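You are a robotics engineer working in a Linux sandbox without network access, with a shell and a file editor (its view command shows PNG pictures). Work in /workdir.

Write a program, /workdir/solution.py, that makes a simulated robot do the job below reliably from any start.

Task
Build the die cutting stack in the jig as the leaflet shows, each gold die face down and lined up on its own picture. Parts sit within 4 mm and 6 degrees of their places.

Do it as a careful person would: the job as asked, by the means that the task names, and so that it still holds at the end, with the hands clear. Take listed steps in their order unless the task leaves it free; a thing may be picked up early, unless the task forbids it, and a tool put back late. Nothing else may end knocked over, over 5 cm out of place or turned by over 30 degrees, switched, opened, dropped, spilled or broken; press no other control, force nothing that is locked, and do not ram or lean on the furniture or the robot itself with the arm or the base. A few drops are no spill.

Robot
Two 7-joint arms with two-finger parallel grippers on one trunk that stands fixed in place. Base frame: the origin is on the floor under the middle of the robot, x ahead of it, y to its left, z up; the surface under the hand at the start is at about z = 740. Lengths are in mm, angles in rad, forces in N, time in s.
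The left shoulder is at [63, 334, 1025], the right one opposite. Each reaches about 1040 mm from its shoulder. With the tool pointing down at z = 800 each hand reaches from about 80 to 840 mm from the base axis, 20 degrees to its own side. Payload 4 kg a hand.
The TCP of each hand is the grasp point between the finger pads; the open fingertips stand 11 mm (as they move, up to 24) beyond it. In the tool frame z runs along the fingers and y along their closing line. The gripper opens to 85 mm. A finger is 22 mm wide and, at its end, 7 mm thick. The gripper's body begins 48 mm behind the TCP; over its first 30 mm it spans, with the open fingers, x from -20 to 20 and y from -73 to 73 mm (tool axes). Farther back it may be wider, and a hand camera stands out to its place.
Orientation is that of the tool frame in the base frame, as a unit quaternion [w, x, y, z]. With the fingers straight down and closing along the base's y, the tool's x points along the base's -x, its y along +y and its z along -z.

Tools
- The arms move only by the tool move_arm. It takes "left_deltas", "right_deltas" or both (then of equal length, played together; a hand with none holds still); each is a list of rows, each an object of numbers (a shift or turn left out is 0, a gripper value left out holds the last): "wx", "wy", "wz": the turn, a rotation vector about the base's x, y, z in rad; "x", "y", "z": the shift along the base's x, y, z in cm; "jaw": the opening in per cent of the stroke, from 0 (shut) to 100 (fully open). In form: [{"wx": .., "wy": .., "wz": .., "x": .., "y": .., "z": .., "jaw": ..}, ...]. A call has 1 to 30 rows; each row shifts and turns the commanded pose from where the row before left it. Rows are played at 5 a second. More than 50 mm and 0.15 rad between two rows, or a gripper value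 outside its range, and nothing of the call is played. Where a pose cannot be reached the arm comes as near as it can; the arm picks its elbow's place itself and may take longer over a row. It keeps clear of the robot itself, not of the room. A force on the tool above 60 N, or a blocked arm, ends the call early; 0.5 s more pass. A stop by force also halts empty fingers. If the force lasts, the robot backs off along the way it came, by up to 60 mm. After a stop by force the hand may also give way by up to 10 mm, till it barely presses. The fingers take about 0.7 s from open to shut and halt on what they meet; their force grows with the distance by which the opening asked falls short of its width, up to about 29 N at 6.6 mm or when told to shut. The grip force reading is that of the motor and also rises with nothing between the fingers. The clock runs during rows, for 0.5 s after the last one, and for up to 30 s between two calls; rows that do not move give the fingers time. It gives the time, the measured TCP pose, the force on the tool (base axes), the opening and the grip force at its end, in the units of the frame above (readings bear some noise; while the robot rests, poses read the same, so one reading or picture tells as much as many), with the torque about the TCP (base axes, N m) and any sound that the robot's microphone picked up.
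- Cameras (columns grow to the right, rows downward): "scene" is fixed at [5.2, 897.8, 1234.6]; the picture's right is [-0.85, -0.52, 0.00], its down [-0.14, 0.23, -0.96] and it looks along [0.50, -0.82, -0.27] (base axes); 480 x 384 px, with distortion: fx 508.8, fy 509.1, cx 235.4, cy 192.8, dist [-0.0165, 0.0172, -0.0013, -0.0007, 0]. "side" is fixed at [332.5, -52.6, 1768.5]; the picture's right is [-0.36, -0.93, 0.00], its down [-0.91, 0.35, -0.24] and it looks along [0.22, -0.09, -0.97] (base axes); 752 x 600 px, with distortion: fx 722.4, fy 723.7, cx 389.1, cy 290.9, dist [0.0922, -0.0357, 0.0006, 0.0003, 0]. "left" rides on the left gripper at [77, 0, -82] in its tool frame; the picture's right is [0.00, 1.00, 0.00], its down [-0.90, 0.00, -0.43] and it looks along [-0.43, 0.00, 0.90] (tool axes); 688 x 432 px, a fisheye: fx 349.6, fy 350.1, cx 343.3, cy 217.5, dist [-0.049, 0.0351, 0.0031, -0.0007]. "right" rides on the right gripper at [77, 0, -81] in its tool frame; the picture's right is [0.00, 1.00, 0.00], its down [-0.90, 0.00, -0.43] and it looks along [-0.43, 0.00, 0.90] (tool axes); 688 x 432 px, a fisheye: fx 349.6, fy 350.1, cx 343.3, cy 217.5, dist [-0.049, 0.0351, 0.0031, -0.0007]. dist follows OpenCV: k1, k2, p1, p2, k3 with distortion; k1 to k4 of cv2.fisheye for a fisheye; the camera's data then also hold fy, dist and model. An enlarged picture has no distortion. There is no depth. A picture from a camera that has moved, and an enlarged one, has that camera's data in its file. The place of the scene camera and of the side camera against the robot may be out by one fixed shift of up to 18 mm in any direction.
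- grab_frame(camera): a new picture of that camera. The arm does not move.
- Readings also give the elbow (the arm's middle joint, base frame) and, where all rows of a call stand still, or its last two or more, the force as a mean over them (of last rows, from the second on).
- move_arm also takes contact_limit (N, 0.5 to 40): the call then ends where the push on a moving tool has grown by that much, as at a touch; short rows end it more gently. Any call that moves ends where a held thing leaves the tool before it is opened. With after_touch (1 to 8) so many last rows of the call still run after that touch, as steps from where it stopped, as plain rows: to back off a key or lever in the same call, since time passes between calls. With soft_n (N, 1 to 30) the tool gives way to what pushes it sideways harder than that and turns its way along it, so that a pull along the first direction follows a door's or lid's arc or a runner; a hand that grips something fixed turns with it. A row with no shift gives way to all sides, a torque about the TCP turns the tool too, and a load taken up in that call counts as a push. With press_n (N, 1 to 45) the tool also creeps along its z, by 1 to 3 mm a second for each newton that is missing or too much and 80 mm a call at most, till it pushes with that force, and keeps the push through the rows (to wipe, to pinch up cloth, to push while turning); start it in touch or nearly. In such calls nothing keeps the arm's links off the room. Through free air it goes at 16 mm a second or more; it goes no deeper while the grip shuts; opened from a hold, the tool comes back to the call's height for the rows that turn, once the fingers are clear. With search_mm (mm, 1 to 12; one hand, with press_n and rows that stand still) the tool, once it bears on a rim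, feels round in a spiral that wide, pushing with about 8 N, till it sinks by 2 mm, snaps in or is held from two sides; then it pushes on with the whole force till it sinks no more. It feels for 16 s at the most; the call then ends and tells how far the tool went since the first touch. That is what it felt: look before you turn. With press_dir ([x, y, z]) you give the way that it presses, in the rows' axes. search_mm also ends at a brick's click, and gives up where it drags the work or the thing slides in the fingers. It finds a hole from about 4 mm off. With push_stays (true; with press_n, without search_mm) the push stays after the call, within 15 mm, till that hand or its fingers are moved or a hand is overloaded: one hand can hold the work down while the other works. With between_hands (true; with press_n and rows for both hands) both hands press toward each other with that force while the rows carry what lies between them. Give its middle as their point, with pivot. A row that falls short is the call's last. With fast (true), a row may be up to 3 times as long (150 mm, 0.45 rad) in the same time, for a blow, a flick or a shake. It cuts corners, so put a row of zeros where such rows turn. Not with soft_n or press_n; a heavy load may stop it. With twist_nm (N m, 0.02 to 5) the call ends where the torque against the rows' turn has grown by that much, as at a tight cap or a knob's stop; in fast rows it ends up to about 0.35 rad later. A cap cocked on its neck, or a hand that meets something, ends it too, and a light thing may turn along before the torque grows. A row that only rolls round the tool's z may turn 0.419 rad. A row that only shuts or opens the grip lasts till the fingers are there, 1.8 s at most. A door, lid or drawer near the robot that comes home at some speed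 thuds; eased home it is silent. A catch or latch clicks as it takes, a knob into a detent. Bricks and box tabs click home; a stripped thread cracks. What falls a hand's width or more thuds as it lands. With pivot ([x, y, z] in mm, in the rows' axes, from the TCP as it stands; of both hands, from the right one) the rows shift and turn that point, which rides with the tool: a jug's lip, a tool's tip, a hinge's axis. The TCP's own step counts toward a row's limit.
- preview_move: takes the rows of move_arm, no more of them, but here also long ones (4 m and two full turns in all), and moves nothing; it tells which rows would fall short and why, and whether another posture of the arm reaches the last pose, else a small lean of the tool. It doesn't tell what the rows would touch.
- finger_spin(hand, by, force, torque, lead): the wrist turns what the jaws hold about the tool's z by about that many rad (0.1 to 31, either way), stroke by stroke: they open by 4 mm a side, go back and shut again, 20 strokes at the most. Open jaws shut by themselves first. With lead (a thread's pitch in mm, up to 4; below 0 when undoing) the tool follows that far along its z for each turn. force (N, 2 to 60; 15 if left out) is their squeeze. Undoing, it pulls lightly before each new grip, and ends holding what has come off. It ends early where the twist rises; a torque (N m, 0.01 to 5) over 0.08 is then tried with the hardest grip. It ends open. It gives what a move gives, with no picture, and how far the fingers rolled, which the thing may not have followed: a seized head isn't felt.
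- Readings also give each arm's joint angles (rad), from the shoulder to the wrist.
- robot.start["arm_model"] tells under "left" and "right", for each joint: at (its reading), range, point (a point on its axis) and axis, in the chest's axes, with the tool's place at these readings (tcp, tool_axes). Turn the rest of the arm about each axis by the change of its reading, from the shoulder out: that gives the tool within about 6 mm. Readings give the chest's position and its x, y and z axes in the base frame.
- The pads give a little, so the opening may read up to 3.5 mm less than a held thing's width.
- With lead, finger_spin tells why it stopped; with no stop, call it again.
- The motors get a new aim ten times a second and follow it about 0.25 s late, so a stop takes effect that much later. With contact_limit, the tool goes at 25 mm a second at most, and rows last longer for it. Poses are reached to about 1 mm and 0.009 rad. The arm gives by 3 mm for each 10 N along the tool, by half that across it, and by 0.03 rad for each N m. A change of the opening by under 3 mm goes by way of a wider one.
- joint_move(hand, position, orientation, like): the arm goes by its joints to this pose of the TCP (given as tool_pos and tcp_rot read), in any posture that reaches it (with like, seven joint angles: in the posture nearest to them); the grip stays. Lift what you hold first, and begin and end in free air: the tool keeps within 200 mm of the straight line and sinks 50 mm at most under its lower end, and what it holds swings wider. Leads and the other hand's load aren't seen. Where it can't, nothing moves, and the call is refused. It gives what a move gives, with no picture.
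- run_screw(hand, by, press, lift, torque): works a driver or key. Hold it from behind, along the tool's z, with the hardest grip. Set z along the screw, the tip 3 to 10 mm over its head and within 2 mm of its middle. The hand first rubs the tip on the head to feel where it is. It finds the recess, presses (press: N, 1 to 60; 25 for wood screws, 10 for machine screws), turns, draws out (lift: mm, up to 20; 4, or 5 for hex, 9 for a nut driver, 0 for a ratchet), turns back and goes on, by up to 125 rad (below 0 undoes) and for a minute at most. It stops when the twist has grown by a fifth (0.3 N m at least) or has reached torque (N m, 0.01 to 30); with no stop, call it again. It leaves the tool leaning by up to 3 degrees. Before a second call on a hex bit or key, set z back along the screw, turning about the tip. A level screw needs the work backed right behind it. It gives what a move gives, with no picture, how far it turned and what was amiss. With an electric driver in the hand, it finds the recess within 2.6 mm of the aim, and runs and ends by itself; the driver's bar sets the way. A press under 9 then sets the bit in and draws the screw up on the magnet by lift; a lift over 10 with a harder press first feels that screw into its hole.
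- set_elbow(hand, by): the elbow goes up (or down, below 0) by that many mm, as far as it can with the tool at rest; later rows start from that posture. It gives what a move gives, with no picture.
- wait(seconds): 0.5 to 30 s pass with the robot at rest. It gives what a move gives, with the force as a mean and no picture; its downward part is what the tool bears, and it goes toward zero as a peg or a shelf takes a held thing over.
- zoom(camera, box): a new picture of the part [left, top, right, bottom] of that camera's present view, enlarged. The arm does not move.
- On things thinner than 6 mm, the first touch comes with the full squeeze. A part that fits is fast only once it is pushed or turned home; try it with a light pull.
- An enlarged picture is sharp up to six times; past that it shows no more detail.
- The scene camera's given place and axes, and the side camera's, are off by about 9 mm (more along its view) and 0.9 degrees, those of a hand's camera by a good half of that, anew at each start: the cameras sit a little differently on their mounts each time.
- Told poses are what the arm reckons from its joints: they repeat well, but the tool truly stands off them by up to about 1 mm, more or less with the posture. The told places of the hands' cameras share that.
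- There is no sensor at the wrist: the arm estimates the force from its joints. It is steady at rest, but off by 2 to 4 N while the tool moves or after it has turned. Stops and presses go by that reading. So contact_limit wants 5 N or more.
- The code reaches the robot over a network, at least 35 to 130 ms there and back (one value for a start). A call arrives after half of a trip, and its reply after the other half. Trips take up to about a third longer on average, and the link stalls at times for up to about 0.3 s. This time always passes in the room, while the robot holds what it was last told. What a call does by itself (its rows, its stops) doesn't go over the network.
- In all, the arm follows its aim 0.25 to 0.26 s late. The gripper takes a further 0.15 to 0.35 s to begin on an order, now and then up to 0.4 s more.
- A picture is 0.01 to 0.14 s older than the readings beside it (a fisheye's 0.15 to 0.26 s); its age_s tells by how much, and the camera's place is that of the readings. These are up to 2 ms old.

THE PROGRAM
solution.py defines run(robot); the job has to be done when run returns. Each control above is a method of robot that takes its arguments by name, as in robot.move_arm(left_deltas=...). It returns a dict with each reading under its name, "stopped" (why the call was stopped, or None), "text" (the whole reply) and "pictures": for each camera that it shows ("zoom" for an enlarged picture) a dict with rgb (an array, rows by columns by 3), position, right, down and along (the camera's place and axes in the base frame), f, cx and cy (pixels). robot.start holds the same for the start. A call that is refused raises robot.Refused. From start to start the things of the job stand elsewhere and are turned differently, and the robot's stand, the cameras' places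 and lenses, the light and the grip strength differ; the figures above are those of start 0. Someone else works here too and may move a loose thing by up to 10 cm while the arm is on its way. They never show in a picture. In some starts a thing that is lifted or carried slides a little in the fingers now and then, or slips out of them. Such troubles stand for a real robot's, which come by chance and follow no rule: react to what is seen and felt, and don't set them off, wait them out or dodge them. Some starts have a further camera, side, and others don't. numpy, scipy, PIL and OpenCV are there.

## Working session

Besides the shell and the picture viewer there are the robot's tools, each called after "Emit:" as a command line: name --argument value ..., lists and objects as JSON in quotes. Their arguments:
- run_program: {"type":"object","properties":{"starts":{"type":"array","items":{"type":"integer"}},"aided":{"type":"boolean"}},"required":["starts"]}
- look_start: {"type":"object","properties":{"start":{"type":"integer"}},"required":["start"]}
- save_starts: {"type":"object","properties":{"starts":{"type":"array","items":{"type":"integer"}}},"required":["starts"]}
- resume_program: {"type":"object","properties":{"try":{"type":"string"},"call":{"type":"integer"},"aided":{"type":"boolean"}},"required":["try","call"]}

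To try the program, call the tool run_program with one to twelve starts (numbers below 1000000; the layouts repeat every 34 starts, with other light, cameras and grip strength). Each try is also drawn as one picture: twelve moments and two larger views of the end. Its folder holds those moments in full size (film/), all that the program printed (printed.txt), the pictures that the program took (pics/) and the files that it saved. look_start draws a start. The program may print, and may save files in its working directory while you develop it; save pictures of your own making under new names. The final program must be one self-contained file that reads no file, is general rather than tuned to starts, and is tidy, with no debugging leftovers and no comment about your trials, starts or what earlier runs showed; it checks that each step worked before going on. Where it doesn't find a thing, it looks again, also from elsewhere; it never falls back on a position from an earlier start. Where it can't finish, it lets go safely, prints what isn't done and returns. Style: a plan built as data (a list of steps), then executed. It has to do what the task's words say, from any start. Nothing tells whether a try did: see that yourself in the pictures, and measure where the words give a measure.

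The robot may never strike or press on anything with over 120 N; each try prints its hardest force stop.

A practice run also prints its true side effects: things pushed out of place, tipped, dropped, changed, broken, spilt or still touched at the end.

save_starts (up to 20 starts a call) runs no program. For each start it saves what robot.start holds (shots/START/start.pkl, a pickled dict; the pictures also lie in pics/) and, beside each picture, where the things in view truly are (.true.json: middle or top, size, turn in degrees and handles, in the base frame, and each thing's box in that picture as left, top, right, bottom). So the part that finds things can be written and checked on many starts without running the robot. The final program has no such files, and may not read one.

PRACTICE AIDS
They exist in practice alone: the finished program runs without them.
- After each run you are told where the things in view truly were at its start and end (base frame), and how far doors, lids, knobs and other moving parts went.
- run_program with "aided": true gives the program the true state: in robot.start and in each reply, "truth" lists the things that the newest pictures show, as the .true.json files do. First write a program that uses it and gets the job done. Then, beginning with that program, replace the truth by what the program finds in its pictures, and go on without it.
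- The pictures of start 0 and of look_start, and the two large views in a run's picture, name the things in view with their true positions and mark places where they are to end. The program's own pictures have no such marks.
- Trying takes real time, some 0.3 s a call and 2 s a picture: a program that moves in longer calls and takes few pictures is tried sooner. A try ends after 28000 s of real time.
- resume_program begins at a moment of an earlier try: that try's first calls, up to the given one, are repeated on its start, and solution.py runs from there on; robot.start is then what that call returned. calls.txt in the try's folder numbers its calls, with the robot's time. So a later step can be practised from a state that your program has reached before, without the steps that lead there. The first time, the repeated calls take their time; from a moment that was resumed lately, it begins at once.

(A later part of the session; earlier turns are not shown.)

View /workdir/shots/0/pics/000_side.png

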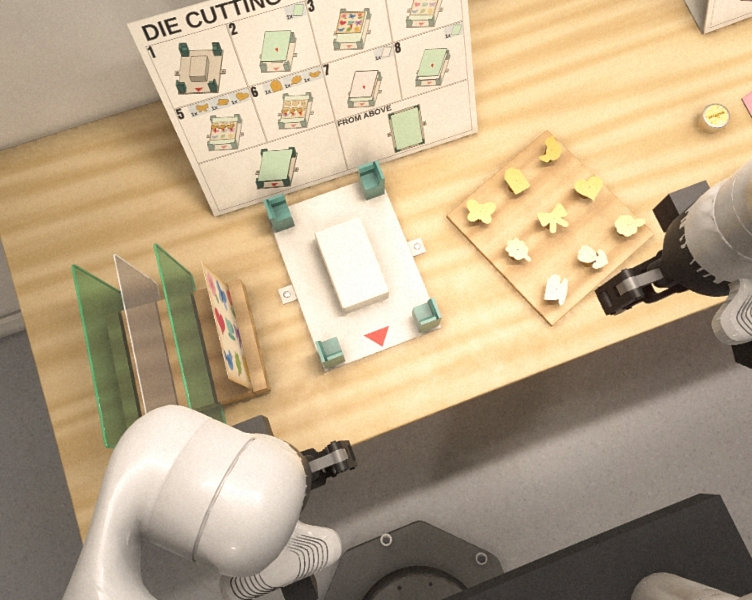

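```bash
cd /workdir; mkdir -p my; cat > my/mont.py <<'E'
import cv2,numpy as np,sys
def mont(ims,cols,w=None,labels=None):
    if w: ims=[cv2.resize(i,(w,int(i.shape[0]*w/i.shape[1])),interpolation=cv2.INTER_AREA) for i in ims]
    ims=[i if i.ndim==3 else cv2.cvtColor(i,cv2.COLOR_GRAY2BGR) for i in ims]
    H=max(i.shape[0] for i in ims);W=max(i.shape[1] for i in ims)
    rows=(len(ims)+cols-1)//cols
    o=np.zeros((rows*H,cols*W,3),np.uint8)
    for k,i in enumerate(ims):
        y,x=k//cols*H,k%cols*W
        o[y:y+i.shape[0],x:x+i.shape[1]]=i
        if labels: cv2.putText(o,str(labels[k]),(x+4,y+18),0,0.6,(0,0,255),2)
    return o
if __name__=='__main__':
    out,cols,w=sys.argv[1],int(sys.argv[2]),int(sys.argv[3])
    fs=sys.argv[4:]
    cv2.imwrite(out,mont([cv2.imread(f) for f in fs],cols,w or None,[f.split('/')[-1][:-4] if 'shots' not in f else f.split('/')[1] for f in fs]))
E
python3 my/mont.py my/a.png 4 480 shots/{0..11}/pics/000_side.png
python3 my/mont.py my/b.png 4 480 shots/{12..23}/pics/000_side.png
python3 my/mont.py my/c.png 4 480 shots/{24..33}/pics/000_side.png
python3 - <<'E'
import json,pickle
for s in range(34):
    th={}
    for c in ['side','scene','left','right']:
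        for t in json.load(open(f'shots/{s}/pics/000_{c}.true.json'))['things']:
            th[(t['name'],tuple(t['centre']))]=t
    st=pickle.load(open(f'shots/{s}/start.pkl','rb'))
    print('==',s,st['left_tool_pos'],st['right_tool_pos'],st['chest position'],list(st['pictures']))
    for k,t in th.items():
        if not t['name'].endswith(' die'): print('   ',t['name'],t['centre'],t['size'],t['yaw'],t['tilt'])
    print('   ',', '.join(f"{t['name'][:-4]} {t['yaw']:.0f}/{t['tilt']}" for t in th.values() if t['name'].endswith(' die')))
E
```

```text
== 0 [373.6, 44.6, 1044.1] [414.5, -352.6, 1107.4] [-0.0, -0.0, 1024.8] ['scene', 'right', 'left', 'side']
    green cutting plate [595.0, 124.0, 827.0] [155.0, 229.0, 3.0] -95.0 88
    garden topper sheet [591.0, 74.0, 826.0] [152.0, 152.0, 0.0] -95.0 88
    milky shim [600.0, 174.0, 827.0] [155.0, 229.0, 1.0] -95.0 88
    green cutting plate [604.0, 223.0, 827.0] [155.0, 229.0, 3.0] -95.0 88
    plate rack [597.0, 146.0, 759.0] [190.0, 160.0, 38.0] -95.0 0
    die board [593.0, -408.0, 758.0] [210.0, 225.0, 36.0] -70.0 0
    wild rose -45/0, butterfly -120/0, tulip -45/0, heart -97/0, teacup -35/0, bow -85/0, bluebird -50/0, oak leaf -65/0, gift tag -80/0
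== 1 [508.9, 189.7, 1024.3] [508.4, -347.7, 1041.0] [0.0, 0.1, 1024.9] ['scene', 'right', 'left', 'side']
    green cutting plate [710.0, 177.0, 827.0] [155.0, 229.0, 3.0] -61.0 88
    garden topper sheet [734.0, 133.0, 826.0] [152.0, 152.0, 0.0] -61.0 88
    milky shim [686.0, 221.0, 827.0] [155.0, 229.0, 1.0] -61.0 88
    green cutting plate [662.0, 264.0, 827.0] [155.0, 229.0, 3.0] -61.0 88
    plate rack [699.0, 196.0, 759.0] [190.0, 160.0, 38.0] -61.0 0
    die board [682.0, -331.0, 758.0] [210.0, 225.0, 36.0] -91.0 0
    wild rose -66/0, butterfly -141/0, tulip -66/0, heart -118/0, teacup -56/0, bow -106/0, bluebird -71/0, oak leaf -86/0, gift tag -101/0
== 2 [454.4, 73.8, 1072.9] [430.1, -331.4, 1103.2] [-0.0, -0.1, 1024.7] ['scene', 'right', 'left', 'side']
    green cutting plate [685.0, 86.0, 827.0] [155.0, 229.0, 3.0] -83.0 88
    garden topper sheet [691.0, 36.0, 826.0] [152.0, 152.0, 0.0] -83.0 88
    milky shim [678.0, 135.0, 827.0] [155.0, 229.0, 1.0] -83.0 88
    green cutting plate [672.0, 185.0, 827.0] [155.0, 229.0, 3.0] -83.0 88
    plate rack [682.0, 108.0, 759.0] [190.0, 160.0, 38.0] -83.0 0
    die board [642.0, -395.0, 758.0] [210.0, 225.0, 36.0] -86.0 0
    wild rose -61/0, butterfly -136/0, tulip -61/0, heart -113/0, teacup -51/0, bow -101/0, bluebird -66/0, oak leaf -81/0, gift tag -96/0
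== 3 [528.1, 127.2, 1004.6] [469.1, -274.8, 1026.5] [-0.1, 0.1, 1024.8] ['scene', 'right', 'left', 'side']
    green cutting plate [670.0, 105.0, 827.0] [155.0, 229.0, 3.0] -86.0 88
    garden topper sheet [673.0, 55.0, 826.0] [152.0, 152.0, 0.0] -86.0 88
    milky shim [667.0, 155.0, 827.0] [155.0, 229.0, 1.0] -86.0 88
    green cutting plate [663.0, 205.0, 827.0] [155.0, 229.0, 3.0] -86.0 88
    plate rack [668.0, 127.0, 759.0] [190.0, 160.0, 38.0] -86.0 0
    die board [639.0, -397.0, 758.0] [210.0, 225.0, 36.0] -104.0 0
    wild rose -79/0, butterfly -154/0, tulip -79/0, heart -131/0, teacup -69/0, bow -119/0, bluebird -84/0, oak leaf -99/0, gift tag -114/0
== 4 [479.1, 553.2, 1061.2] [440.5, -317.9, 1078.1] [0.0, -0.2, 1024.9] ['scene', 'right', 'left', 'side']
    green cutting plate [696.0, 66.0, 827.0] [155.0, 229.0, 3.0] -111.0 88
    garden topper sheet [678.0, 19.0, 826.0] [152.0, 152.0, 0.0] -111.0 88
    milky shim [714.0, 112.0, 827.0] [155.0, 229.0, 1.0] -111.0 88
    green cutting plate [732.0, 159.0, 827.0] [155.0, 229.0, 3.0] -111.0 88
    die board [635.0, -450.0, 758.0] [210.0, 225.0, 36.0] -94.0 0
    wild rose -69/0, butterfly -144/0, tulip -69/0, heart -121/0, teacup -59/0, bow -109/0, bluebird -74/0, oak leaf -89/0, gift tag -104/0
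== 5 [374.9, 15.5, 1037.8] [447.9, -307.7, 1060.2] [-0.1, 0.1, 1024.7] ['scene', 'right', 'left', 'side']
    green cutting plate [619.0, 60.0, 827.0] [155.0, 229.0, 3.0] -100.0 88
    garden topper sheet [610.0, 10.0, 826.0] [152.0, 152.0, 0.0] -100.0 88
    milky shim [628.0, 109.0, 827.0] [155.0, 229.0, 1.0] -100.0 88
    green cutting plate [636.0, 158.0, 827.0] [155.0, 229.0, 3.0] -100.0 88
    plate rack [623.0, 82.0, 759.0] [190.0, 160.0, 38.0] -100.0 0
    die board [658.0, -483.0, 758.0] [210.0, 225.0, 36.0] -102.0 0
    wild rose -77/0, butterfly -152/0, tulip -77/0, heart -129/0, teacup -67/0, bow -117/0, bluebird -82/0, oak leaf -97/0, gift tag -112/0
== 6 [505.8, 198.7, 1030.3] [417.9, -191.4, 1070.5] [-0.1, -0.1, 1024.6] ['scene', 'right', 'left', 'side']
    green cutting plate [649.0, 234.0, 827.0] [155.0, 229.0, 3.0] -63.0 88
    garden topper sheet [672.0, 189.0, 826.0] [152.0, 152.0, 0.0] -63.0 88
    milky shim [627.0, 278.0, 827.0] [155.0, 229.0, 1.0] -63.0 88
    green cutting plate [605.0, 323.0, 827.0] [155.0, 229.0, 3.0] -63.0 88
    plate rack [639.0, 254.0, 759.0] [190.0, 160.0, 38.0] -63.0 0
    die board [630.0, -371.0, 758.0] [210.0, 225.0, 36.0] -99.0 0
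    wild rose -74/0, butterfly -149/0, tulip -74/0, heart -126/0, teacup -64/0, bow -114/0, bluebird -79/0, oak leaf -94/0, gift tag -109/0
== 7 [476.3, 556.4, 1081.3] [481.4, -358.0, 1097.8] [0.0, 0.2, 1024.7] ['scene', 'right', 'left', 'side']
    green cutting plate [713.0, 86.0, 827.0] [155.0, 229.0, 3.0] -80.0 88
    garden topper sheet [721.0, 36.0, 826.0] [152.0, 152.0, 0.0] -80.0 88
    milky shim [704.0, 135.0, 827.0] [155.0, 229.0, 1.0] -80.0 88
    green cutting plate [695.0, 184.0, 827.0] [155.0, 229.0, 3.0] -80.0 88
    die board [636.0, -454.0, 758.0] [210.0, 225.0, 36.0] -72.0 0
    wild rose -47/0, butterfly -122/0, tulip -47/0, heart -99/0, teacup -37/0, bow -87/0, bluebird -52/0, oak leaf -67/0, gift tag -82/0
== 8 [511.6, 183.6, 1036.8] [477.4, -259.5, 1004.4] [0.1, -0.0, 1024.8] ['scene', 'right', 'left', 'side']
    green cutting plate [684.0, 245.0, 827.0] [155.0, 229.0, 3.0] -71.0 88
    garden topper sheet [700.0, 197.0, 826.0] [152.0, 152.0, 0.0] -71.0 88
    milky shim [668.0, 292.0, 827.0] [155.0, 229.0, 1.0] -71.0 88
    green cutting plate [652.0, 340.0, 827.0] [155.0, 229.0, 3.0] -71.0 88
    die board [680.0, -265.0, 758.0] [210.0, 225.0, 36.0] -108.0 0
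    plate rack [677.0, 266.0, 759.0] [190.0, 160.0, 38.0] -71.0 0
    wild rose -83/0, butterfly -158/0, tulip -83/0, heart -135/0, teacup -73/0, bow -123/0, bluebird -88/0, oak leaf -103/0, gift tag -118/0
== 9 [495.4, 223.7, 1029.8] [404.1, -219.3, 1112.4] [0.2, -0.1, 1024.9] ['scene', 'right', 'left', 'side']
    green cutting plate [610.0, 244.0, 827.0] [155.0, 229.0, 3.0] -106.0 88
    garden topper sheet [596.0, 196.0, 826.0] [152.0, 152.0, 0.0] -106.0 88
    milky shim [624.0, 292.0, 827.0] [155.0, 229.0, 1.0] -106.0 88
    green cutting plate [638.0, 340.0, 827.0] [155.0, 229.0, 3.0] -106.0 88
    plate rack [617.0, 266.0, 759.0] [190.0, 160.0, 38.0] -106.0 0
    die board [633.0, -322.0, 758.0] [210.0, 225.0, 36.0] -108.0 0
    wild rose -83/0, butterfly -158/0, tulip -83/0, heart -135/0, teacup -73/0, bow -123/0, bluebird -88/0, oak leaf -103/0, gift tag -118/0
== 10 [426.6, 170.1, 1113.2] [409.7, -208.9, 1085.5] [0.1, -0.2, 1024.8] ['scene', 'right', 'left', 'side']
    green cutting plate [595.0, 187.0, 827.0] [155.0, 229.0, 3.0] -98.0 88
    garden topper sheet [588.0, 138.0, 826.0] [152.0, 152.0, 0.0] -98.0 88
    milky shim [603.0, 237.0, 827.0] [155.0, 229.0, 1.0] -98.0 88
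    green cutting plate [610.0, 286.0, 827.0] [155.0, 229.0, 3.0] -98.0 88
    plate rack [599.0, 210.0, 759.0] [190.0, 160.0, 38.0] -98.0 0
    die board [626.0, -342.0, 758.0] [210.0, 225.0, 36.0] -116.0 0
    wild rose -91/0, butterfly -166/0, tulip -91/0, heart -143/0, teacup -81/0, bow -131/0, bluebird -96/0, oak leaf -111/0, gift tag -126/0
== 11 [519.0, 161.2, 1020.4] [490.5, -234.7, 1034.0] [-0.0, 0.1, 1024.8] ['scene', 'right', 'left', 'side']
    green cutting plate [567.0, 273.0, 827.0] [155.0, 229.0, 3.0] -91.0 88
    garden topper sheet [566.0, 223.0, 826.0] [152.0, 152.0, 0.0] -91.0 88
    milky shim [568.0, 323.0, 827.0] [155.0, 229.0, 1.0] -91.0 88
    green cutting plate [569.0, 373.0, 827.0] [155.0, 229.0, 3.0] -91.0 88
    plate rack [567.0, 296.0, 759.0] [190.0, 160.0, 38.0] -91.0 0
    die board [634.0, -295.0, 758.0] [210.0, 225.0, 36.0] -111.0 0
    wild rose -86/0, butterfly -161/0, tulip -86/0, heart -138/0, teacup -76/0, bow -126/0, bluebird -91/0, oak leaf -106/0, gift tag -121/0
== 12 [543.2, 13.5, 1081.3] [541.9, -521.8, 1004.6] [-0.0, 0.0, 1024.9] ['scene', 'right', 'left', 'side']
    green cutting plate [588.0, 77.0, 827.0] [155.0, 229.0, 3.0] -111.0 88
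    garden topper sheet [571.0, 30.0, 826.0] [152.0, 152.0, 0.0] -111.0 88
    milky shim [606.0, 123.0, 827.0] [155.0, 229.0, 1.0] -111.0 88
    green cutting plate [624.0, 170.0, 827.0] [155.0, 229.0, 3.0] -111.0 88
    die board [674.0, -475.0, 758.0] [210.0, 225.0, 36.0] -103.0 0
    plate rack [596.0, 98.0, 759.0] [190.0, 160.0, 38.0] -111.0 0
    ink cube [598.0, -760.0, 750.0] [34.0, 34.0, 21.0] -100.0 0
    wild rose -78/0, butterfly -153/0, tulip -78/0, heart -130/0, teacup -68/0, bow -118/0, bluebird -83/0, oak leaf -98/0, gift tag -113/0
== 13 [453.6, 74.4, 1063.5] [462.3, -423.8, 1062.7] [-0.0, 0.2, 1024.8] ['scene', 'right', 'left', 'side']
    green cutting plate [648.0, 39.0, 827.0] [155.0, 229.0, 3.0] -81.0 88
    garden topper sheet [656.0, -10.0, 826.0] [152.0, 152.0, 0.0] -81.0 88
    milky shim [640.0, 88.0, 827.0] [155.0, 229.0, 1.0] -81.0 88
    green cutting plate [631.0, 138.0, 827.0] [155.0, 229.0, 3.0] -81.0 88
    plate rack [644.0, 61.0, 759.0] [190.0, 160.0, 38.0] -81.0 0
    die board [648.0, -455.0, 758.0] [210.0, 225.0, 36.0] -85.0 0
    wild rose -60/0, butterfly -135/0, tulip -60/0, heart -112/0, teacup -50/0, bow -100/0, bluebird -65/0, oak leaf -80/0, gift tag -95/0
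== 14 [376.5, -2.0, 1041.0] [435.5, -451.1, 1079.2] [-0.0, -0.1, 1025.0] ['scene', 'right', 'left', 'side']
    green cutting plate [519.0, 69.0, 827.0] [155.0, 229.0, 3.0] -102.0 88
    garden topper sheet [508.0, 20.0, 826.0] [152.0, 152.0, 0.0] -102.0 88
    milky shim [529.0, 118.0, 827.0] [155.0, 229.0, 1.0] -102.0 88
    green cutting plate [540.0, 167.0, 827.0] [155.0, 229.0, 3.0] -102.0 88
    plate rack [523.0, 91.0, 759.0] [190.0, 160.0, 38.0] -102.0 0
    die board [559.0, -462.0, 758.0] [210.0, 225.0, 36.0] -98.0 0
    wild rose -73/0, butterfly -148/0, tulip -73/0, heart -125/0, teacup -63/0, bow -113/0, bluebird -78/0, oak leaf -93/0, gift tag -108/0
== 15 [444.1, 118.8, 1047.7] [456.3, -295.5, 1040.4] [0.1, 0.0, 1024.8] ['scene', 'right', 'left', 'side']
    green cutting plate [682.0, 200.0, 827.0] [155.0, 229.0, 3.0] -61.0 88
    garden topper sheet [706.0, 156.0, 826.0] [152.0, 152.0, 0.0] -61.0 88
    milky shim [657.0, 243.0, 827.0] [155.0, 229.0, 1.0] -61.0 88
    green cutting plate [633.0, 287.0, 827.0] [155.0, 229.0, 3.0] -61.0 88
    die board [603.0, -360.0, 758.0] [210.0, 225.0, 36.0] -89.0 0
    plate rack [671.0, 219.0, 759.0] [190.0, 160.0, 38.0] -61.0 0
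    wild rose -64/0, butterfly -139/0, tulip -64/0, heart -116/0, teacup -54/0, bow -104/0, bluebird -69/0, oak leaf -84/0, gift tag -99/0
== 16 [444.9, 605.4, 1075.4] [457.8, -293.3, 1100.8] [0.1, -0.0, 1025.0] ['scene', 'right', 'left', 'side']
    green cutting plate [672.0, 140.0, 827.0] [155.0, 229.0, 3.0] -103.0 88
    garden topper sheet [661.0, 91.0, 826.0] [152.0, 152.0, 0.0] -103.0 88
    milky shim [683.0, 189.0, 827.0] [155.0, 229.0, 1.0] -103.0 88
    green cutting plate [694.0, 238.0, 827.0] [155.0, 229.0, 3.0] -103.0 88
    die board [656.0, -364.0, 758.0] [210.0, 225.0, 36.0] -92.0 0
    wild rose -67/0, butterfly -142/0, tulip -67/0, heart -119/0, teacup -57/0, bow -107/0, bluebird -72/0, oak leaf -87/0, gift tag -102/0
== 17 [448.2, 103.7, 1076.2] [444.0, -314.0, 1071.7] [-0.0, -0.0, 1024.7] ['scene', 'right', 'left', 'side']
    green cutting plate [619.0, 91.0, 827.0] [155.0, 229.0, 3.0] -62.0 88
    garden topper sheet [642.0, 47.0, 826.0] [152.0, 152.0, 0.0] -62.0 88
    milky shim [595.0, 136.0, 827.0] [155.0, 229.0, 1.0] -62.0 88
    green cutting plate [572.0, 180.0, 827.0] [155.0, 229.0, 3.0] -62.0 88
    plate rack [608.0, 111.0, 759.0] [190.0, 160.0, 38.0] -62.0 0
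    die board [653.0, -400.0, 758.0] [210.0, 225.0, 36.0] -95.0 0
    wild rose -70/0, butterfly -145/0, tulip -70/0, heart -122/0, teacup -60/0, bow -110/0, bluebird -75/0, oak leaf -90/0, gift tag -105/0
== 18 [456.6, 56.5, 1017.4] [438.5, -407.6, 1009.2] [0.1, -0.2, 1024.7] ['scene', 'right', 'left', 'side']
    green cutting plate [484.0, 96.0, 827.0] [155.0, 229.0, 3.0] -113.0 88
    garden topper sheet [465.0, 50.0, 826.0] [152.0, 152.0, 0.0] -113.0 88
    milky shim [504.0, 142.0, 827.0] [155.0, 229.0, 1.0] -113.0 88
    green cutting plate [524.0, 188.0, 827.0] [155.0, 229.0, 3.0] -113.0 88
    plate rack [493.0, 117.0, 759.0] [190.0, 160.0, 38.0] -113.0 0
    die board [517.0, -440.0, 758.0] [210.0, 225.0, 36.0] -70.0 0
    ink cube [498.0, -760.0, 750.0] [34.0, 34.0, 21.0] -100.0 0
    wild rose -45/0, butterfly -120/0, tulip -45/0, heart -97/0, teacup -35/0, bow -85/0, bluebird -50/0, oak leaf -65/0, gift tag -80/0
== 19 [448.0, 104.0, 1084.8] [443.3, -314.9, 1045.1] [-0.1, -0.0, 1024.7] ['scene', 'right', 'left', 'side']
    green cutting plate [675.0, 155.0, 827.0] [155.0, 229.0, 3.0] -98.0 88
    garden topper sheet [667.0, 105.0, 826.0] [152.0, 152.0, 0.0] -98.0 88
    milky shim [682.0, 204.0, 827.0] [155.0, 229.0, 1.0] -98.0 88
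    green cutting plate [689.0, 254.0, 827.0] [155.0, 229.0, 3.0] -98.0 88
    die board [673.0, -434.0, 758.0] [210.0, 225.0, 36.0] -113.0 0
    plate rack [678.0, 177.0, 759.0] [190.0, 160.0, 38.0] -98.0 0
    wild rose -88/0, butterfly -163/0, tulip -88/0, heart -140/0, teacup -78/0, bow -128/0, bluebird -93/0, oak leaf -108/0, gift tag -123/0
== 20 [500.6, 212.9, 1018.5] [464.1, -284.1, 1066.6] [0.0, -0.1, 1025.0] ['scene', 'right', 'left', 'side']
    green cutting plate [698.0, 213.0, 827.0] [155.0, 229.0, 3.0] -90.0 88
    garden topper sheet [698.0, 163.0, 826.0] [152.0, 152.0, 0.0] -90.0 88
    milky shim [698.0, 263.0, 827.0] [155.0, 229.0, 1.0] -90.0 88
    green cutting plate [698.0, 313.0, 827.0] [155.0, 229.0, 3.0] -90.0 88
    plate rack [698.0, 235.0, 759.0] [190.0, 160.0, 38.0] -90.0 0
    die board [594.0, -349.0, 758.0] [210.0, 225.0, 36.0] -79.0 0
    wild rose -54/0, butterfly -129/0, tulip -54/0, heart -106/0, teacup -44/0, bow -94/0, bluebird -59/0, oak leaf -74/0, gift tag -89/0
== 21 [477.1, 555.0, 1083.2] [454.8, -297.9, 1099.6] [0.0, 0.1, 1024.6] ['scene', 'right', 'left', 'side']
    green cutting plate [661.0, 120.0, 827.0] [155.0, 229.0, 3.0] -108.0 88
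    garden topper sheet [645.0, 73.0, 826.0] [152.0, 152.0, 0.0] -108.0 88
    milky shim [677.0, 168.0, 827.0] [155.0, 229.0, 1.0] -108.0 88
    green cutting plate [693.0, 215.0, 827.0] [155.0, 229.0, 3.0] -108.0 88
    die board [595.0, -466.0, 758.0] [210.0, 225.0, 36.0] -80.0 0
    wild rose -55/0, butterfly -130/0, tulip -55/0, heart -107/0, teacup -45/0, bow -95/0, bluebird -60/0, oak leaf -75/0, gift tag -90/0
== 22 [456.1, 60.7, 1114.7] [507.4, -348.1, 1028.8] [-0.0, 0.1, 1024.8] ['scene', 'right', 'left', 'side']
    green cutting plate [599.0, 152.0, 827.0] [155.0, 229.0, 3.0] -94.0 88
    garden topper sheet [596.0, 102.0, 826.0] [152.0, 152.0, 0.0] -94.0 88
    milky shim [603.0, 202.0, 827.0] [155.0, 229.0, 1.0] -94.0 88
    green cutting plate [606.0, 252.0, 827.0] [155.0, 229.0, 3.0] -94.0 88
    die board [506.0, -375.0, 758.0] [210.0, 225.0, 36.0] -106.0 0
    plate rack [601.0, 175.0, 759.0] [190.0, 160.0, 38.0] -94.0 0
    ink cube [498.0, -660.0, 750.0] [34.0, 34.0, 21.0] -100.0 0
    wild rose -81/0, butterfly -156/0, tulip -81/0, heart -133/0, teacup -71/0, bow -121/0, bluebird -86/0, oak leaf -101/0, gift tag -116/0
== 23 [373.4, 44.9, 1026.0] [443.6, -442.9, 1107.2] [0.1, -0.1, 1024.7] ['scene', 'right', 'left', 'side']
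    green cutting plate [657.0, 49.0, 827.0] [155.0, 229.0, 3.0] -87.0 88
    garden topper sheet [659.0, -1.0, 826.0] [152.0, 152.0, 0.0] -87.0 88
    milky shim [654.0, 99.0, 827.0] [155.0, 229.0, 1.0] -87.0 88
    green cutting plate [652.0, 149.0, 827.0] [155.0, 229.0, 3.0] -87.0 88
    plate rack [656.0, 71.0, 759.0] [190.0, 160.0, 38.0] -87.0 0
    die board [648.0, -495.0, 758.0] [210.0, 225.0, 36.0] -78.0 0
    wild rose -53/0, butterfly -128/0, tulip -53/0, heart -105/0, teacup -43/0, bow -93/0, bluebird -58/0, oak leaf -73/0, gift tag -88/0
== 24 [455.8, 64.9, 1094.4] [491.3, -389.5, 1012.0] [0.0, -0.1, 1024.8] ['scene', 'right', 'left', 'side']
    green cutting plate [689.0, 140.0, 827.0] [155.0, 229.0, 3.0] -123.0 88
    garden topper sheet [661.0, 98.0, 826.0] [152.0, 152.0, 0.0] -123.0 88
    milky shim [716.0, 181.0, 827.0] [155.0, 229.0, 1.0] -123.0 88
    green cutting plate [744.0, 223.0, 827.0] [155.0, 229.0, 3.0] -123.0 88
    die board [675.0, -411.0, 758.0] [210.0, 225.0, 36.0] -104.0 0
    plate rack [701.0, 158.0, 759.0] [190.0, 160.0, 38.0] -123.0 0
    ink cube [648.0, -710.0, 750.0] [34.0, 34.0, 21.0] -100.0 0
    wild rose -79/0, butterfly -154/0, tulip -79/0, heart -131/0, teacup -69/0, bow -119/0, bluebird -84/0, oak leaf -99/0, gift tag -114/0
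== 25 [435.3, 148.4, 1105.9] [521.1, -152.8, 1034.4] [-0.2, 0.0, 1024.7] ['scene', 'right', 'left', 'side']
    green cutting plate [611.0, 272.0, 827.0] [155.0, 229.0, 3.0] -60.0 88
    garden topper sheet [636.0, 228.0, 826.0] [152.0, 152.0, 0.0] -60.0 88
    milky shim [586.0, 315.0, 827.0] [155.0, 229.0, 1.0] -60.0 88
    green cutting plate [561.0, 359.0, 827.0] [155.0, 229.0, 3.0] -60.0 88
    die board [606.0, -254.0, 758.0] [210.0, 225.0, 36.0] -93.0 0
    plate rack [600.0, 291.0, 759.0] [190.0, 160.0, 38.0] -60.0 0
    die stack leaflet [848.0, -5.0, 873.0] [420.0, 193.0, 265.0] -90.0 0
    wild rose -68/0, butterfly -143/0, tulip -68/0, heart -120/0, teacup -58/0, bow -108/0, bluebird -73/0, oak leaf -88/0, gift tag -103/0
== 26 [454.4, 67.6, 1082.8] [447.0, -439.6, 1059.2] [0.2, 0.0, 1025.0] ['scene', 'right', 'left', 'side']
    green cutting plate [598.0, 62.0, 827.0] [155.0, 229.0, 3.0] -60.0 88
    garden topper sheet [623.0, 18.0, 826.0] [152.0, 152.0, 0.0] -60.0 88
    milky shim [572.0, 105.0, 827.0] [155.0, 229.0, 1.0] -60.0 88
    green cutting plate [547.0, 148.0, 827.0] [155.0, 229.0, 3.0] -60.0 88
    die board [582.0, -479.0, 758.0] [210.0, 225.0, 36.0] -78.0 0
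    plate rack [586.0, 81.0, 759.0] [190.0, 160.0, 38.0] -60.0 0
    wild rose -53/0, butterfly -128/0, tulip -53/0, heart -105/0, teacup -43/0, bow -93/0, bluebird -58/0, oak leaf -73/0, gift tag -88/0
== 27 [450.8, 91.8, 1030.2] [455.1, -407.7, 1111.0] [0.0, 0.0, 1024.9] ['scene', 'right', 'left', 'side']
    green cutting plate [693.0, 76.0, 827.0] [155.0, 229.0, 3.0] -58.0 88
    garden topper sheet [719.0, 33.0, 826.0] [152.0, 152.0, 0.0] -58.0 88
    milky shim [667.0, 119.0, 827.0] [155.0, 229.0, 1.0] -58.0 88
    green cutting plate [641.0, 161.0, 827.0] [155.0, 229.0, 3.0] -58.0 88
    plate rack [681.0, 95.0, 759.0] [190.0, 160.0, 38.0] -58.0 0
    die board [668.0, -426.0, 758.0] [210.0, 225.0, 36.0] -81.0 0
    wild rose -56/0, butterfly -131/0, tulip -56/0, heart -108/0, teacup -46/0, bow -96/0, bluebird -61/0, oak leaf -76/0, gift tag -91/0
== 28 [532.3, 271.2, 1014.1] [432.1, -158.3, 1103.0] [-0.0, 0.1, 1024.8] ['scene', 'right', 'left', 'side']
    green cutting plate [543.0, 299.0, 827.0] [155.0, 229.0, 3.0] -101.0 88
    garden topper sheet [533.0, 250.0, 826.0] [152.0, 152.0, 0.0] -101.0 88
    milky shim [552.0, 348.0, 827.0] [155.0, 229.0, 1.0] -101.0 88
    green cutting plate [561.0, 397.0, 827.0] [155.0, 229.0, 3.0] -101.0 88
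    plate rack [547.0, 321.0, 759.0] [190.0, 160.0, 38.0] -101.0 0
    die board [550.0, -289.0, 758.0] [210.0, 225.0, 36.0] -99.0 0
    die stack leaflet [835.0, 19.0, 873.0] [420.0, 193.0, 265.0] -94.0 0
    wild rose -74/0, butterfly -149/0, tulip -74/0, heart -126/0, teacup -64/0, bow -114/0, bluebird -79/0, oak leaf -94/0, gift tag -109/0
== 29 [527.7, 131.1, 1032.0] [393.5, -236.6, 1112.5] [0.0, -0.0, 1024.8] ['scene', 'right', 'left', 'side']
    green cutting plate [602.0, 164.0, 827.0] [155.0, 229.0, 3.0] -86.0 88
    garden topper sheet [605.0, 114.0, 826.0] [152.0, 152.0, 0.0] -86.0 88
    milky shim [598.0, 214.0, 827.0] [155.0, 229.0, 1.0] -86.0 88
    green cutting plate [595.0, 264.0, 827.0] [155.0, 229.0, 3.0] -86.0 88
    plate rack [600.0, 186.0, 759.0] [190.0, 160.0, 38.0] -86.0 0
    die board [588.0, -356.0, 758.0] [210.0, 225.0, 36.0] -92.0 0
    wild rose -67/0, butterfly -142/0, tulip -67/0, heart -119/0, teacup -57/0, bow -107/0, bluebird -72/0, oak leaf -87/0, gift tag -102/0
== 30 [454.6, 69.5, 1095.4] [449.4, -306.2, 1083.6] [0.1, -0.0, 1024.6] ['scene', 'right', 'left', 'side']
    green cutting plate [684.0, 81.0, 827.0] [155.0, 229.0, 3.0] -86.0 88
    garden topper sheet [687.0, 31.0, 826.0] [152.0, 152.0, 0.0] -86.0 88
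    milky shim [681.0, 131.0, 827.0] [155.0, 229.0, 1.0] -86.0 88
    green cutting plate [677.0, 181.0, 827.0] [155.0, 229.0, 3.0] -86.0 88
    die board [647.0, -404.0, 758.0] [210.0, 225.0, 36.0] -86.0 0
    plate rack [682.0, 103.0, 759.0] [190.0, 160.0, 38.0] -86.0 0
    wild rose -61/0, butterfly -136/0, tulip -61/0, heart -113/0, teacup -51/0, bow -101/0, bluebird -66/0, oak leaf -81/0, gift tag -96/0
== 31 [448.9, 100.4, 1051.9] [457.8, -293.2, 1080.4] [-0.1, 0.0, 1024.8] ['scene', 'right', 'left', 'side']
    green cutting plate [565.0, 143.0, 827.0] [155.0, 229.0, 3.0] -122.0 88
    garden topper sheet [539.0, 101.0, 826.0] [152.0, 152.0, 0.0] -122.0 88
    milky shim [591.0, 186.0, 827.0] [155.0, 229.0, 1.0] -122.0 88
    green cutting plate [618.0, 228.0, 827.0] [155.0, 229.0, 3.0] -122.0 88
    plate rack [577.0, 162.0, 759.0] [190.0, 160.0, 38.0] -122.0 0
    die board [660.0, -417.0, 758.0] [210.0, 225.0, 36.0] -90.0 0
    wild rose -65/0, butterfly -140/0, tulip -65/0, heart -117/0, teacup -55/0, bow -105/0, bluebird -70/0, oak leaf -85/0, gift tag -100/0
== 32 [528.6, 127.4, 1025.7] [431.6, -329.8, 1090.3] [-0.2, -0.1, 1024.9] ['scene', 'right', 'left', 'side']
    green cutting plate [647.0, 120.0, 827.0] [155.0, 229.0, 3.0] -76.0 88
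    garden topper sheet [659.0, 71.0, 826.0] [152.0, 152.0, 0.0] -76.0 88
    milky shim [635.0, 168.0, 827.0] [155.0, 229.0, 1.0] -76.0 88
    green cutting plate [623.0, 217.0, 827.0] [155.0, 229.0, 3.0] -76.0 88
    plate rack [642.0, 142.0, 759.0] [190.0, 160.0, 38.0] -76.0 0
    die board [587.0, -391.0, 758.0] [210.0, 225.0, 36.0] -103.0 0
    wild rose -78/0, butterfly -153/0, tulip -78/0, heart -130/0, teacup -68/0, bow -118/0, bluebird -83/0, oak leaf -98/0, gift tag -113/0
== 33 [321.7, 559.8, 1096.3] [488.0, -240.0, 1069.7] [-0.0, 0.2, 1024.8] ['scene', 'right', 'left', 'side']
    green cutting plate [656.0, 189.0, 827.0] [155.0, 229.0, 3.0] -93.0 88
    garden topper sheet [653.0, 139.0, 826.0] [152.0, 152.0, 0.0] -93.0 88
    milky shim [659.0, 239.0, 827.0] [155.0, 229.0, 1.0] -93.0 88
    green cutting plate [661.0, 289.0, 827.0] [155.0, 229.0, 3.0] -93.0 88
    die board [678.0, -286.0, 758.0] [210.0, 225.0, 36.0] -88.0 0
    wild rose -63/0, butterfly -138/0, tulip -63/0, heart -115/0, teacup -53/0, bow -103/0, bluebird -68/0, oak leaf -83/0, gift tag -98/0
```

View /workdir/my/a.png

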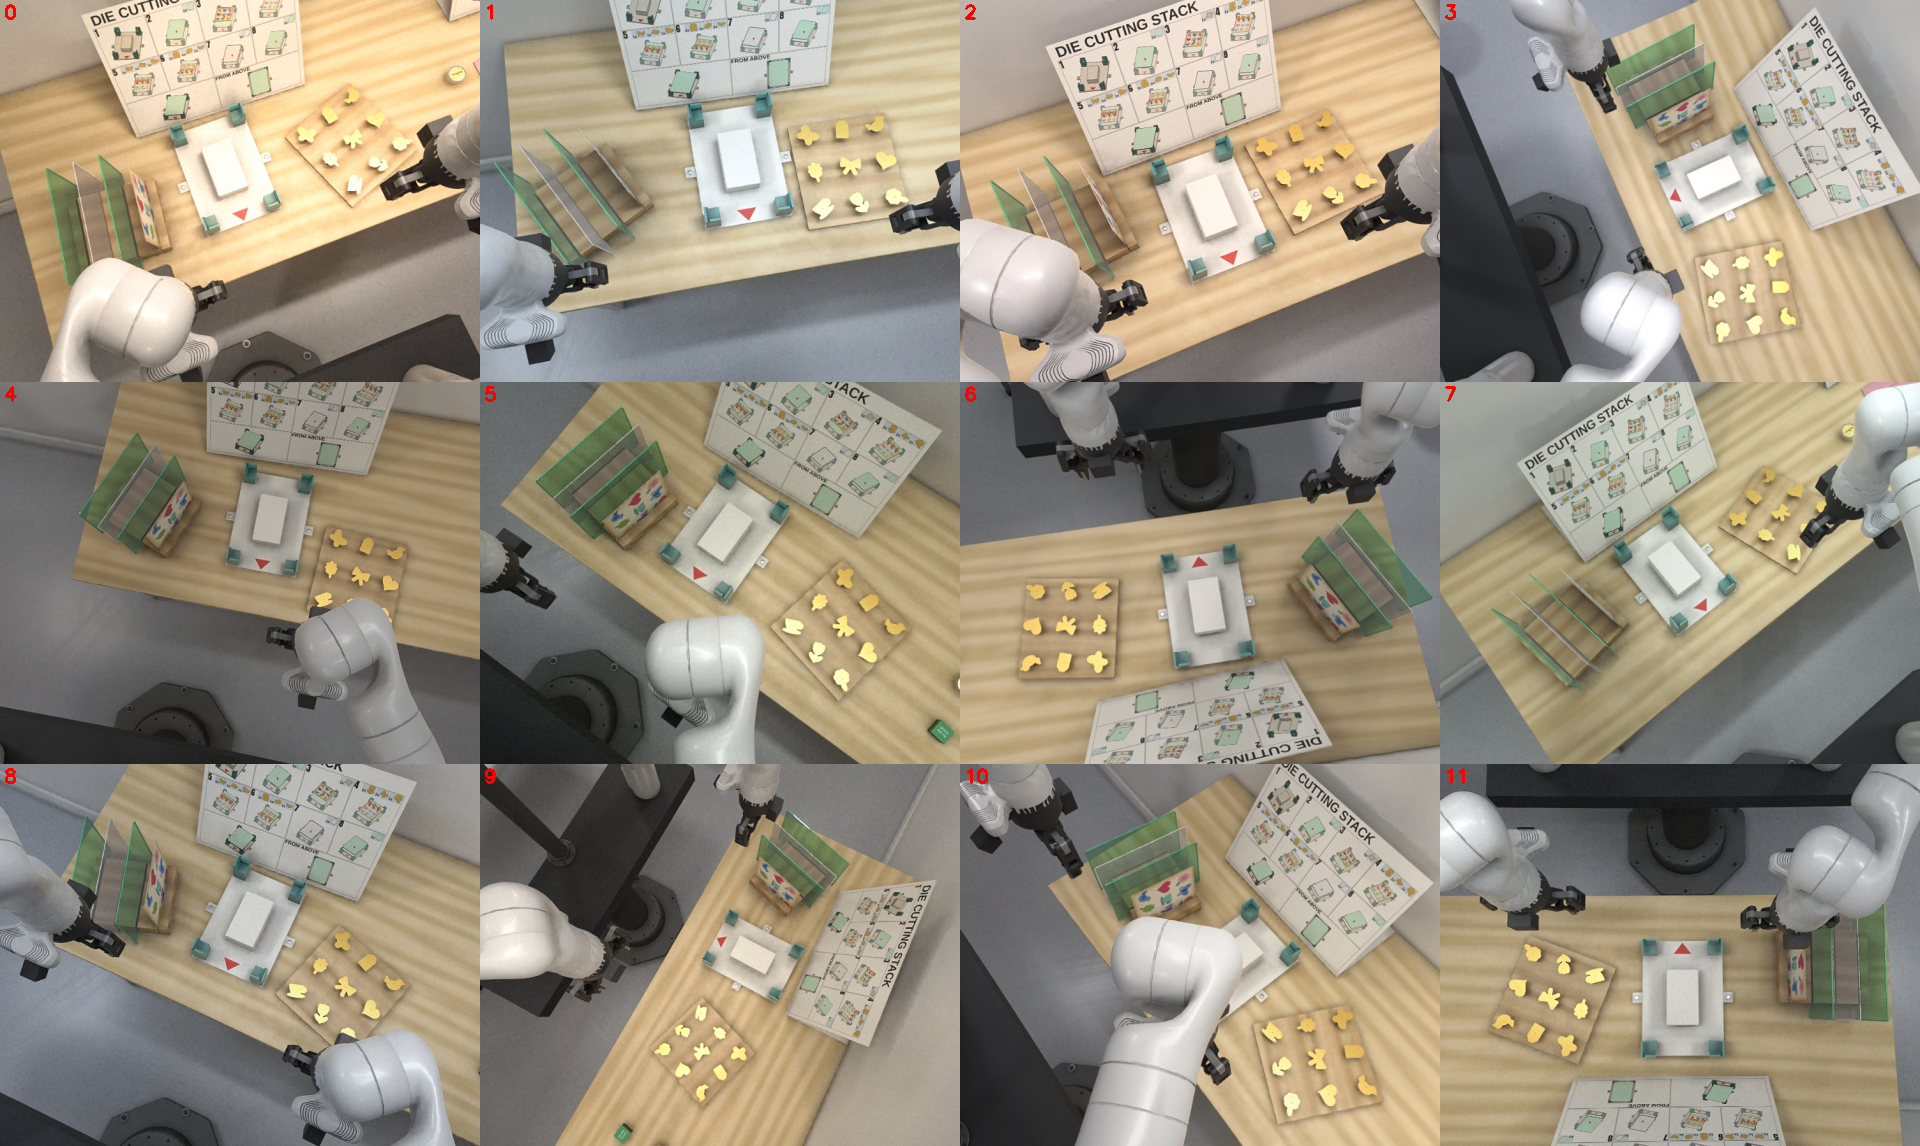

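```bash
cd /workdir; cat > solution.py <<'E'
def run(robot):
    r=robot.zoom(camera='side',box=[130,0,510,280]); print({k:(v if k!='rgb' else v.shape) for k,v in r['pictures']['zoom'].items()}); print(r.keys()); print(r['text'])
    robot.zoom(camera='side',box=[160,40,340,160])
    robot.zoom(camera='side',box=[310,0,490,120])
    robot.zoom(camera='side',box=[190,120,360,220])
    robot.zoom(camera='side',box=[330,60,500,170])
    robot.zoom(camera='side',box=[230,130,480,270])
    robot.zoom(camera='side',box=[280,190,520,460])
    robot.zoom(camera='side',box=[440,150,690,380])
    robot.zoom(camera='side',box=[30,230,290,450])
E
```

```text
(no output)
```

Emit:
run_program --starts '[2]' --aided true

```text
start 2: the program ran to its end; ended at 1 s after 9 calls; force stops 0; side effects: none; picture: runs/003_start2/film.png
truly, at the start (base frame, mm): green cutting plate middle [685.0, 86.0, 827.0], turned -83.0 degrees; garden topper sheet middle [691.0, 36.0, 826.0], turned -83.0 degrees; wild rose die middle [568.0, -473.0, 776.0], turned -61.0 degrees; butterfly die middle [714.0, -317.0, 776.0], turned -136.0 degrees; tulip die middle [563.0, -402.0, 776.0], turned -61.0 degrees; heart die middle [643.0, -466.0, 776.0], turned -113.0 degrees; teacup die middle [558.0, -330.0, 776.0], turned -51.0 degrees; bow die middle [640.0, -395.0, 776.0], turned -101.0 degrees; bluebird die middle [725.0, -462.0, 776.0], turned -66.0 degrees; oak leaf die middle [634.0, -324.0, 776.0], turned -81.0 degrees; gift tag die middle [721.0, -390.0, 776.0], turned -96.0 degrees; milky shim middle [678.0, 135.0, 827.0], turned -83.0 degrees; green cutting plate middle [672.0, 185.0, 827.0], turned -83.0 degrees; plate rack middle [682.0, 108.0, 759.0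], turned -83.0 degrees; die board middle [642.0, -395.0, 758.0], turned -86.0 degrees
truly, at the end (base frame, mm): green cutting plate middle [685.0, 86.0, 827.0], turned -83.0 degrees; garden topper sheet middle [691.0, 36.0, 826.0], turned -83.0 degrees; wild rose die middle [568.0, -473.0, 776.0], turned -61.0 degrees; butterfly die middle [714.0, -317.0, 776.0], turned -136.0 degrees; tulip die middle [563.0, -402.0, 776.0], turned -61.0 degrees; heart die middle [643.0, -466.0, 776.0], turned -113.0 degrees; teacup die middle [558.0, -330.0, 776.0], turned -51.0 degrees; bow die middle [640.0, -395.0, 776.0], turned -101.0 degrees; bluebird die middle [725.0, -462.0, 776.0], turned -66.0 degrees; oak leaf die middle [634.0, -324.0, 776.0], turned -81.0 degrees; gift tag die middle [721.0, -390.0, 776.0], turned -96.0 degrees; milky shim middle [678.0, 135.0, 827.0], turned -83.0 degrees; green cutting plate middle [672.0, 185.0, 827.0], turned -83.0 degrees; plate rack middle [682.0, 108.0, 759.0], turned -83.0 degrees; die board middle [642.0, -395.0, 758.0], turned -86.0 degrees
{'position': array([ 332.8,  -36.9, 1760.1]), 'right': array([-0.3684, -0.9297,  0.    ]), 'down': array([-0.8714,  0.3453, -0.3486]), 'along': array([ 0.324 , -0.1284, -0.9373]), 'f': 1582.3, 'cx': 511.6, 'cy': 596.3, 'age_s': 0.048, 'rgb': (599, 752, 3)}
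dict_keys(['stopped', 'text', '1.99 times; it has an f, cx and cy of its own', 'truth', 'pictures'])
1.99 times; it has an f, cx and cy of its own
```

```bash
cd /workdir; ls runs/003_start2 runs/003_start2/*/; cat runs/003_start2/calls.txt; cd runs/003_start2/pics; python3 /workdir/my/mont.py /workdir/my/a.png 2 0 $(ls *zoom.png | head -6 | tail -6); python3 /workdir/my/mont.py /workdir/my/b.png 2 0 $(ls *zoom.png | tail -3)
```

```text
runs/003_start2:
calls.txt
film
film.png
pics
printed.txt
solution.py

runs/003_start2/film/:
00_0s.png
01_0s.png
02_0s.png
03_0s.png
04_0s.png
05_0s.png
06_1s.png
07_1s.png
08_1s.png
09_1s.png
10_1s.png
11_1s.png

runs/003_start2/pics/:
000_left.json
000_left.png
000_right.json
000_right.png
000_scene.json
000_scene.png
000_side.json
000_side.png
001_zoom.json
001_zoom.png
002_zoom.json
002_zoom.png
003_zoom.json
003_zoom.png
004_zoom.json
004_zoom.png
005_zoom.json
005_zoom.png
006_zoom.json
006_zoom.png
007_zoom.json
007_zoom.png
008_zoom.json
008_zoom.png
009_zoom.json
009_zoom.png
1 0.1 s zoom
2 0.1 s zoom
3 0.2 s zoom
4 0.3 s zoom
5 0.3 s zoom
6 0.4 s zoom
7 0.5 s zoom
8 0.5 s zoom
9 0.6 s zoom
```

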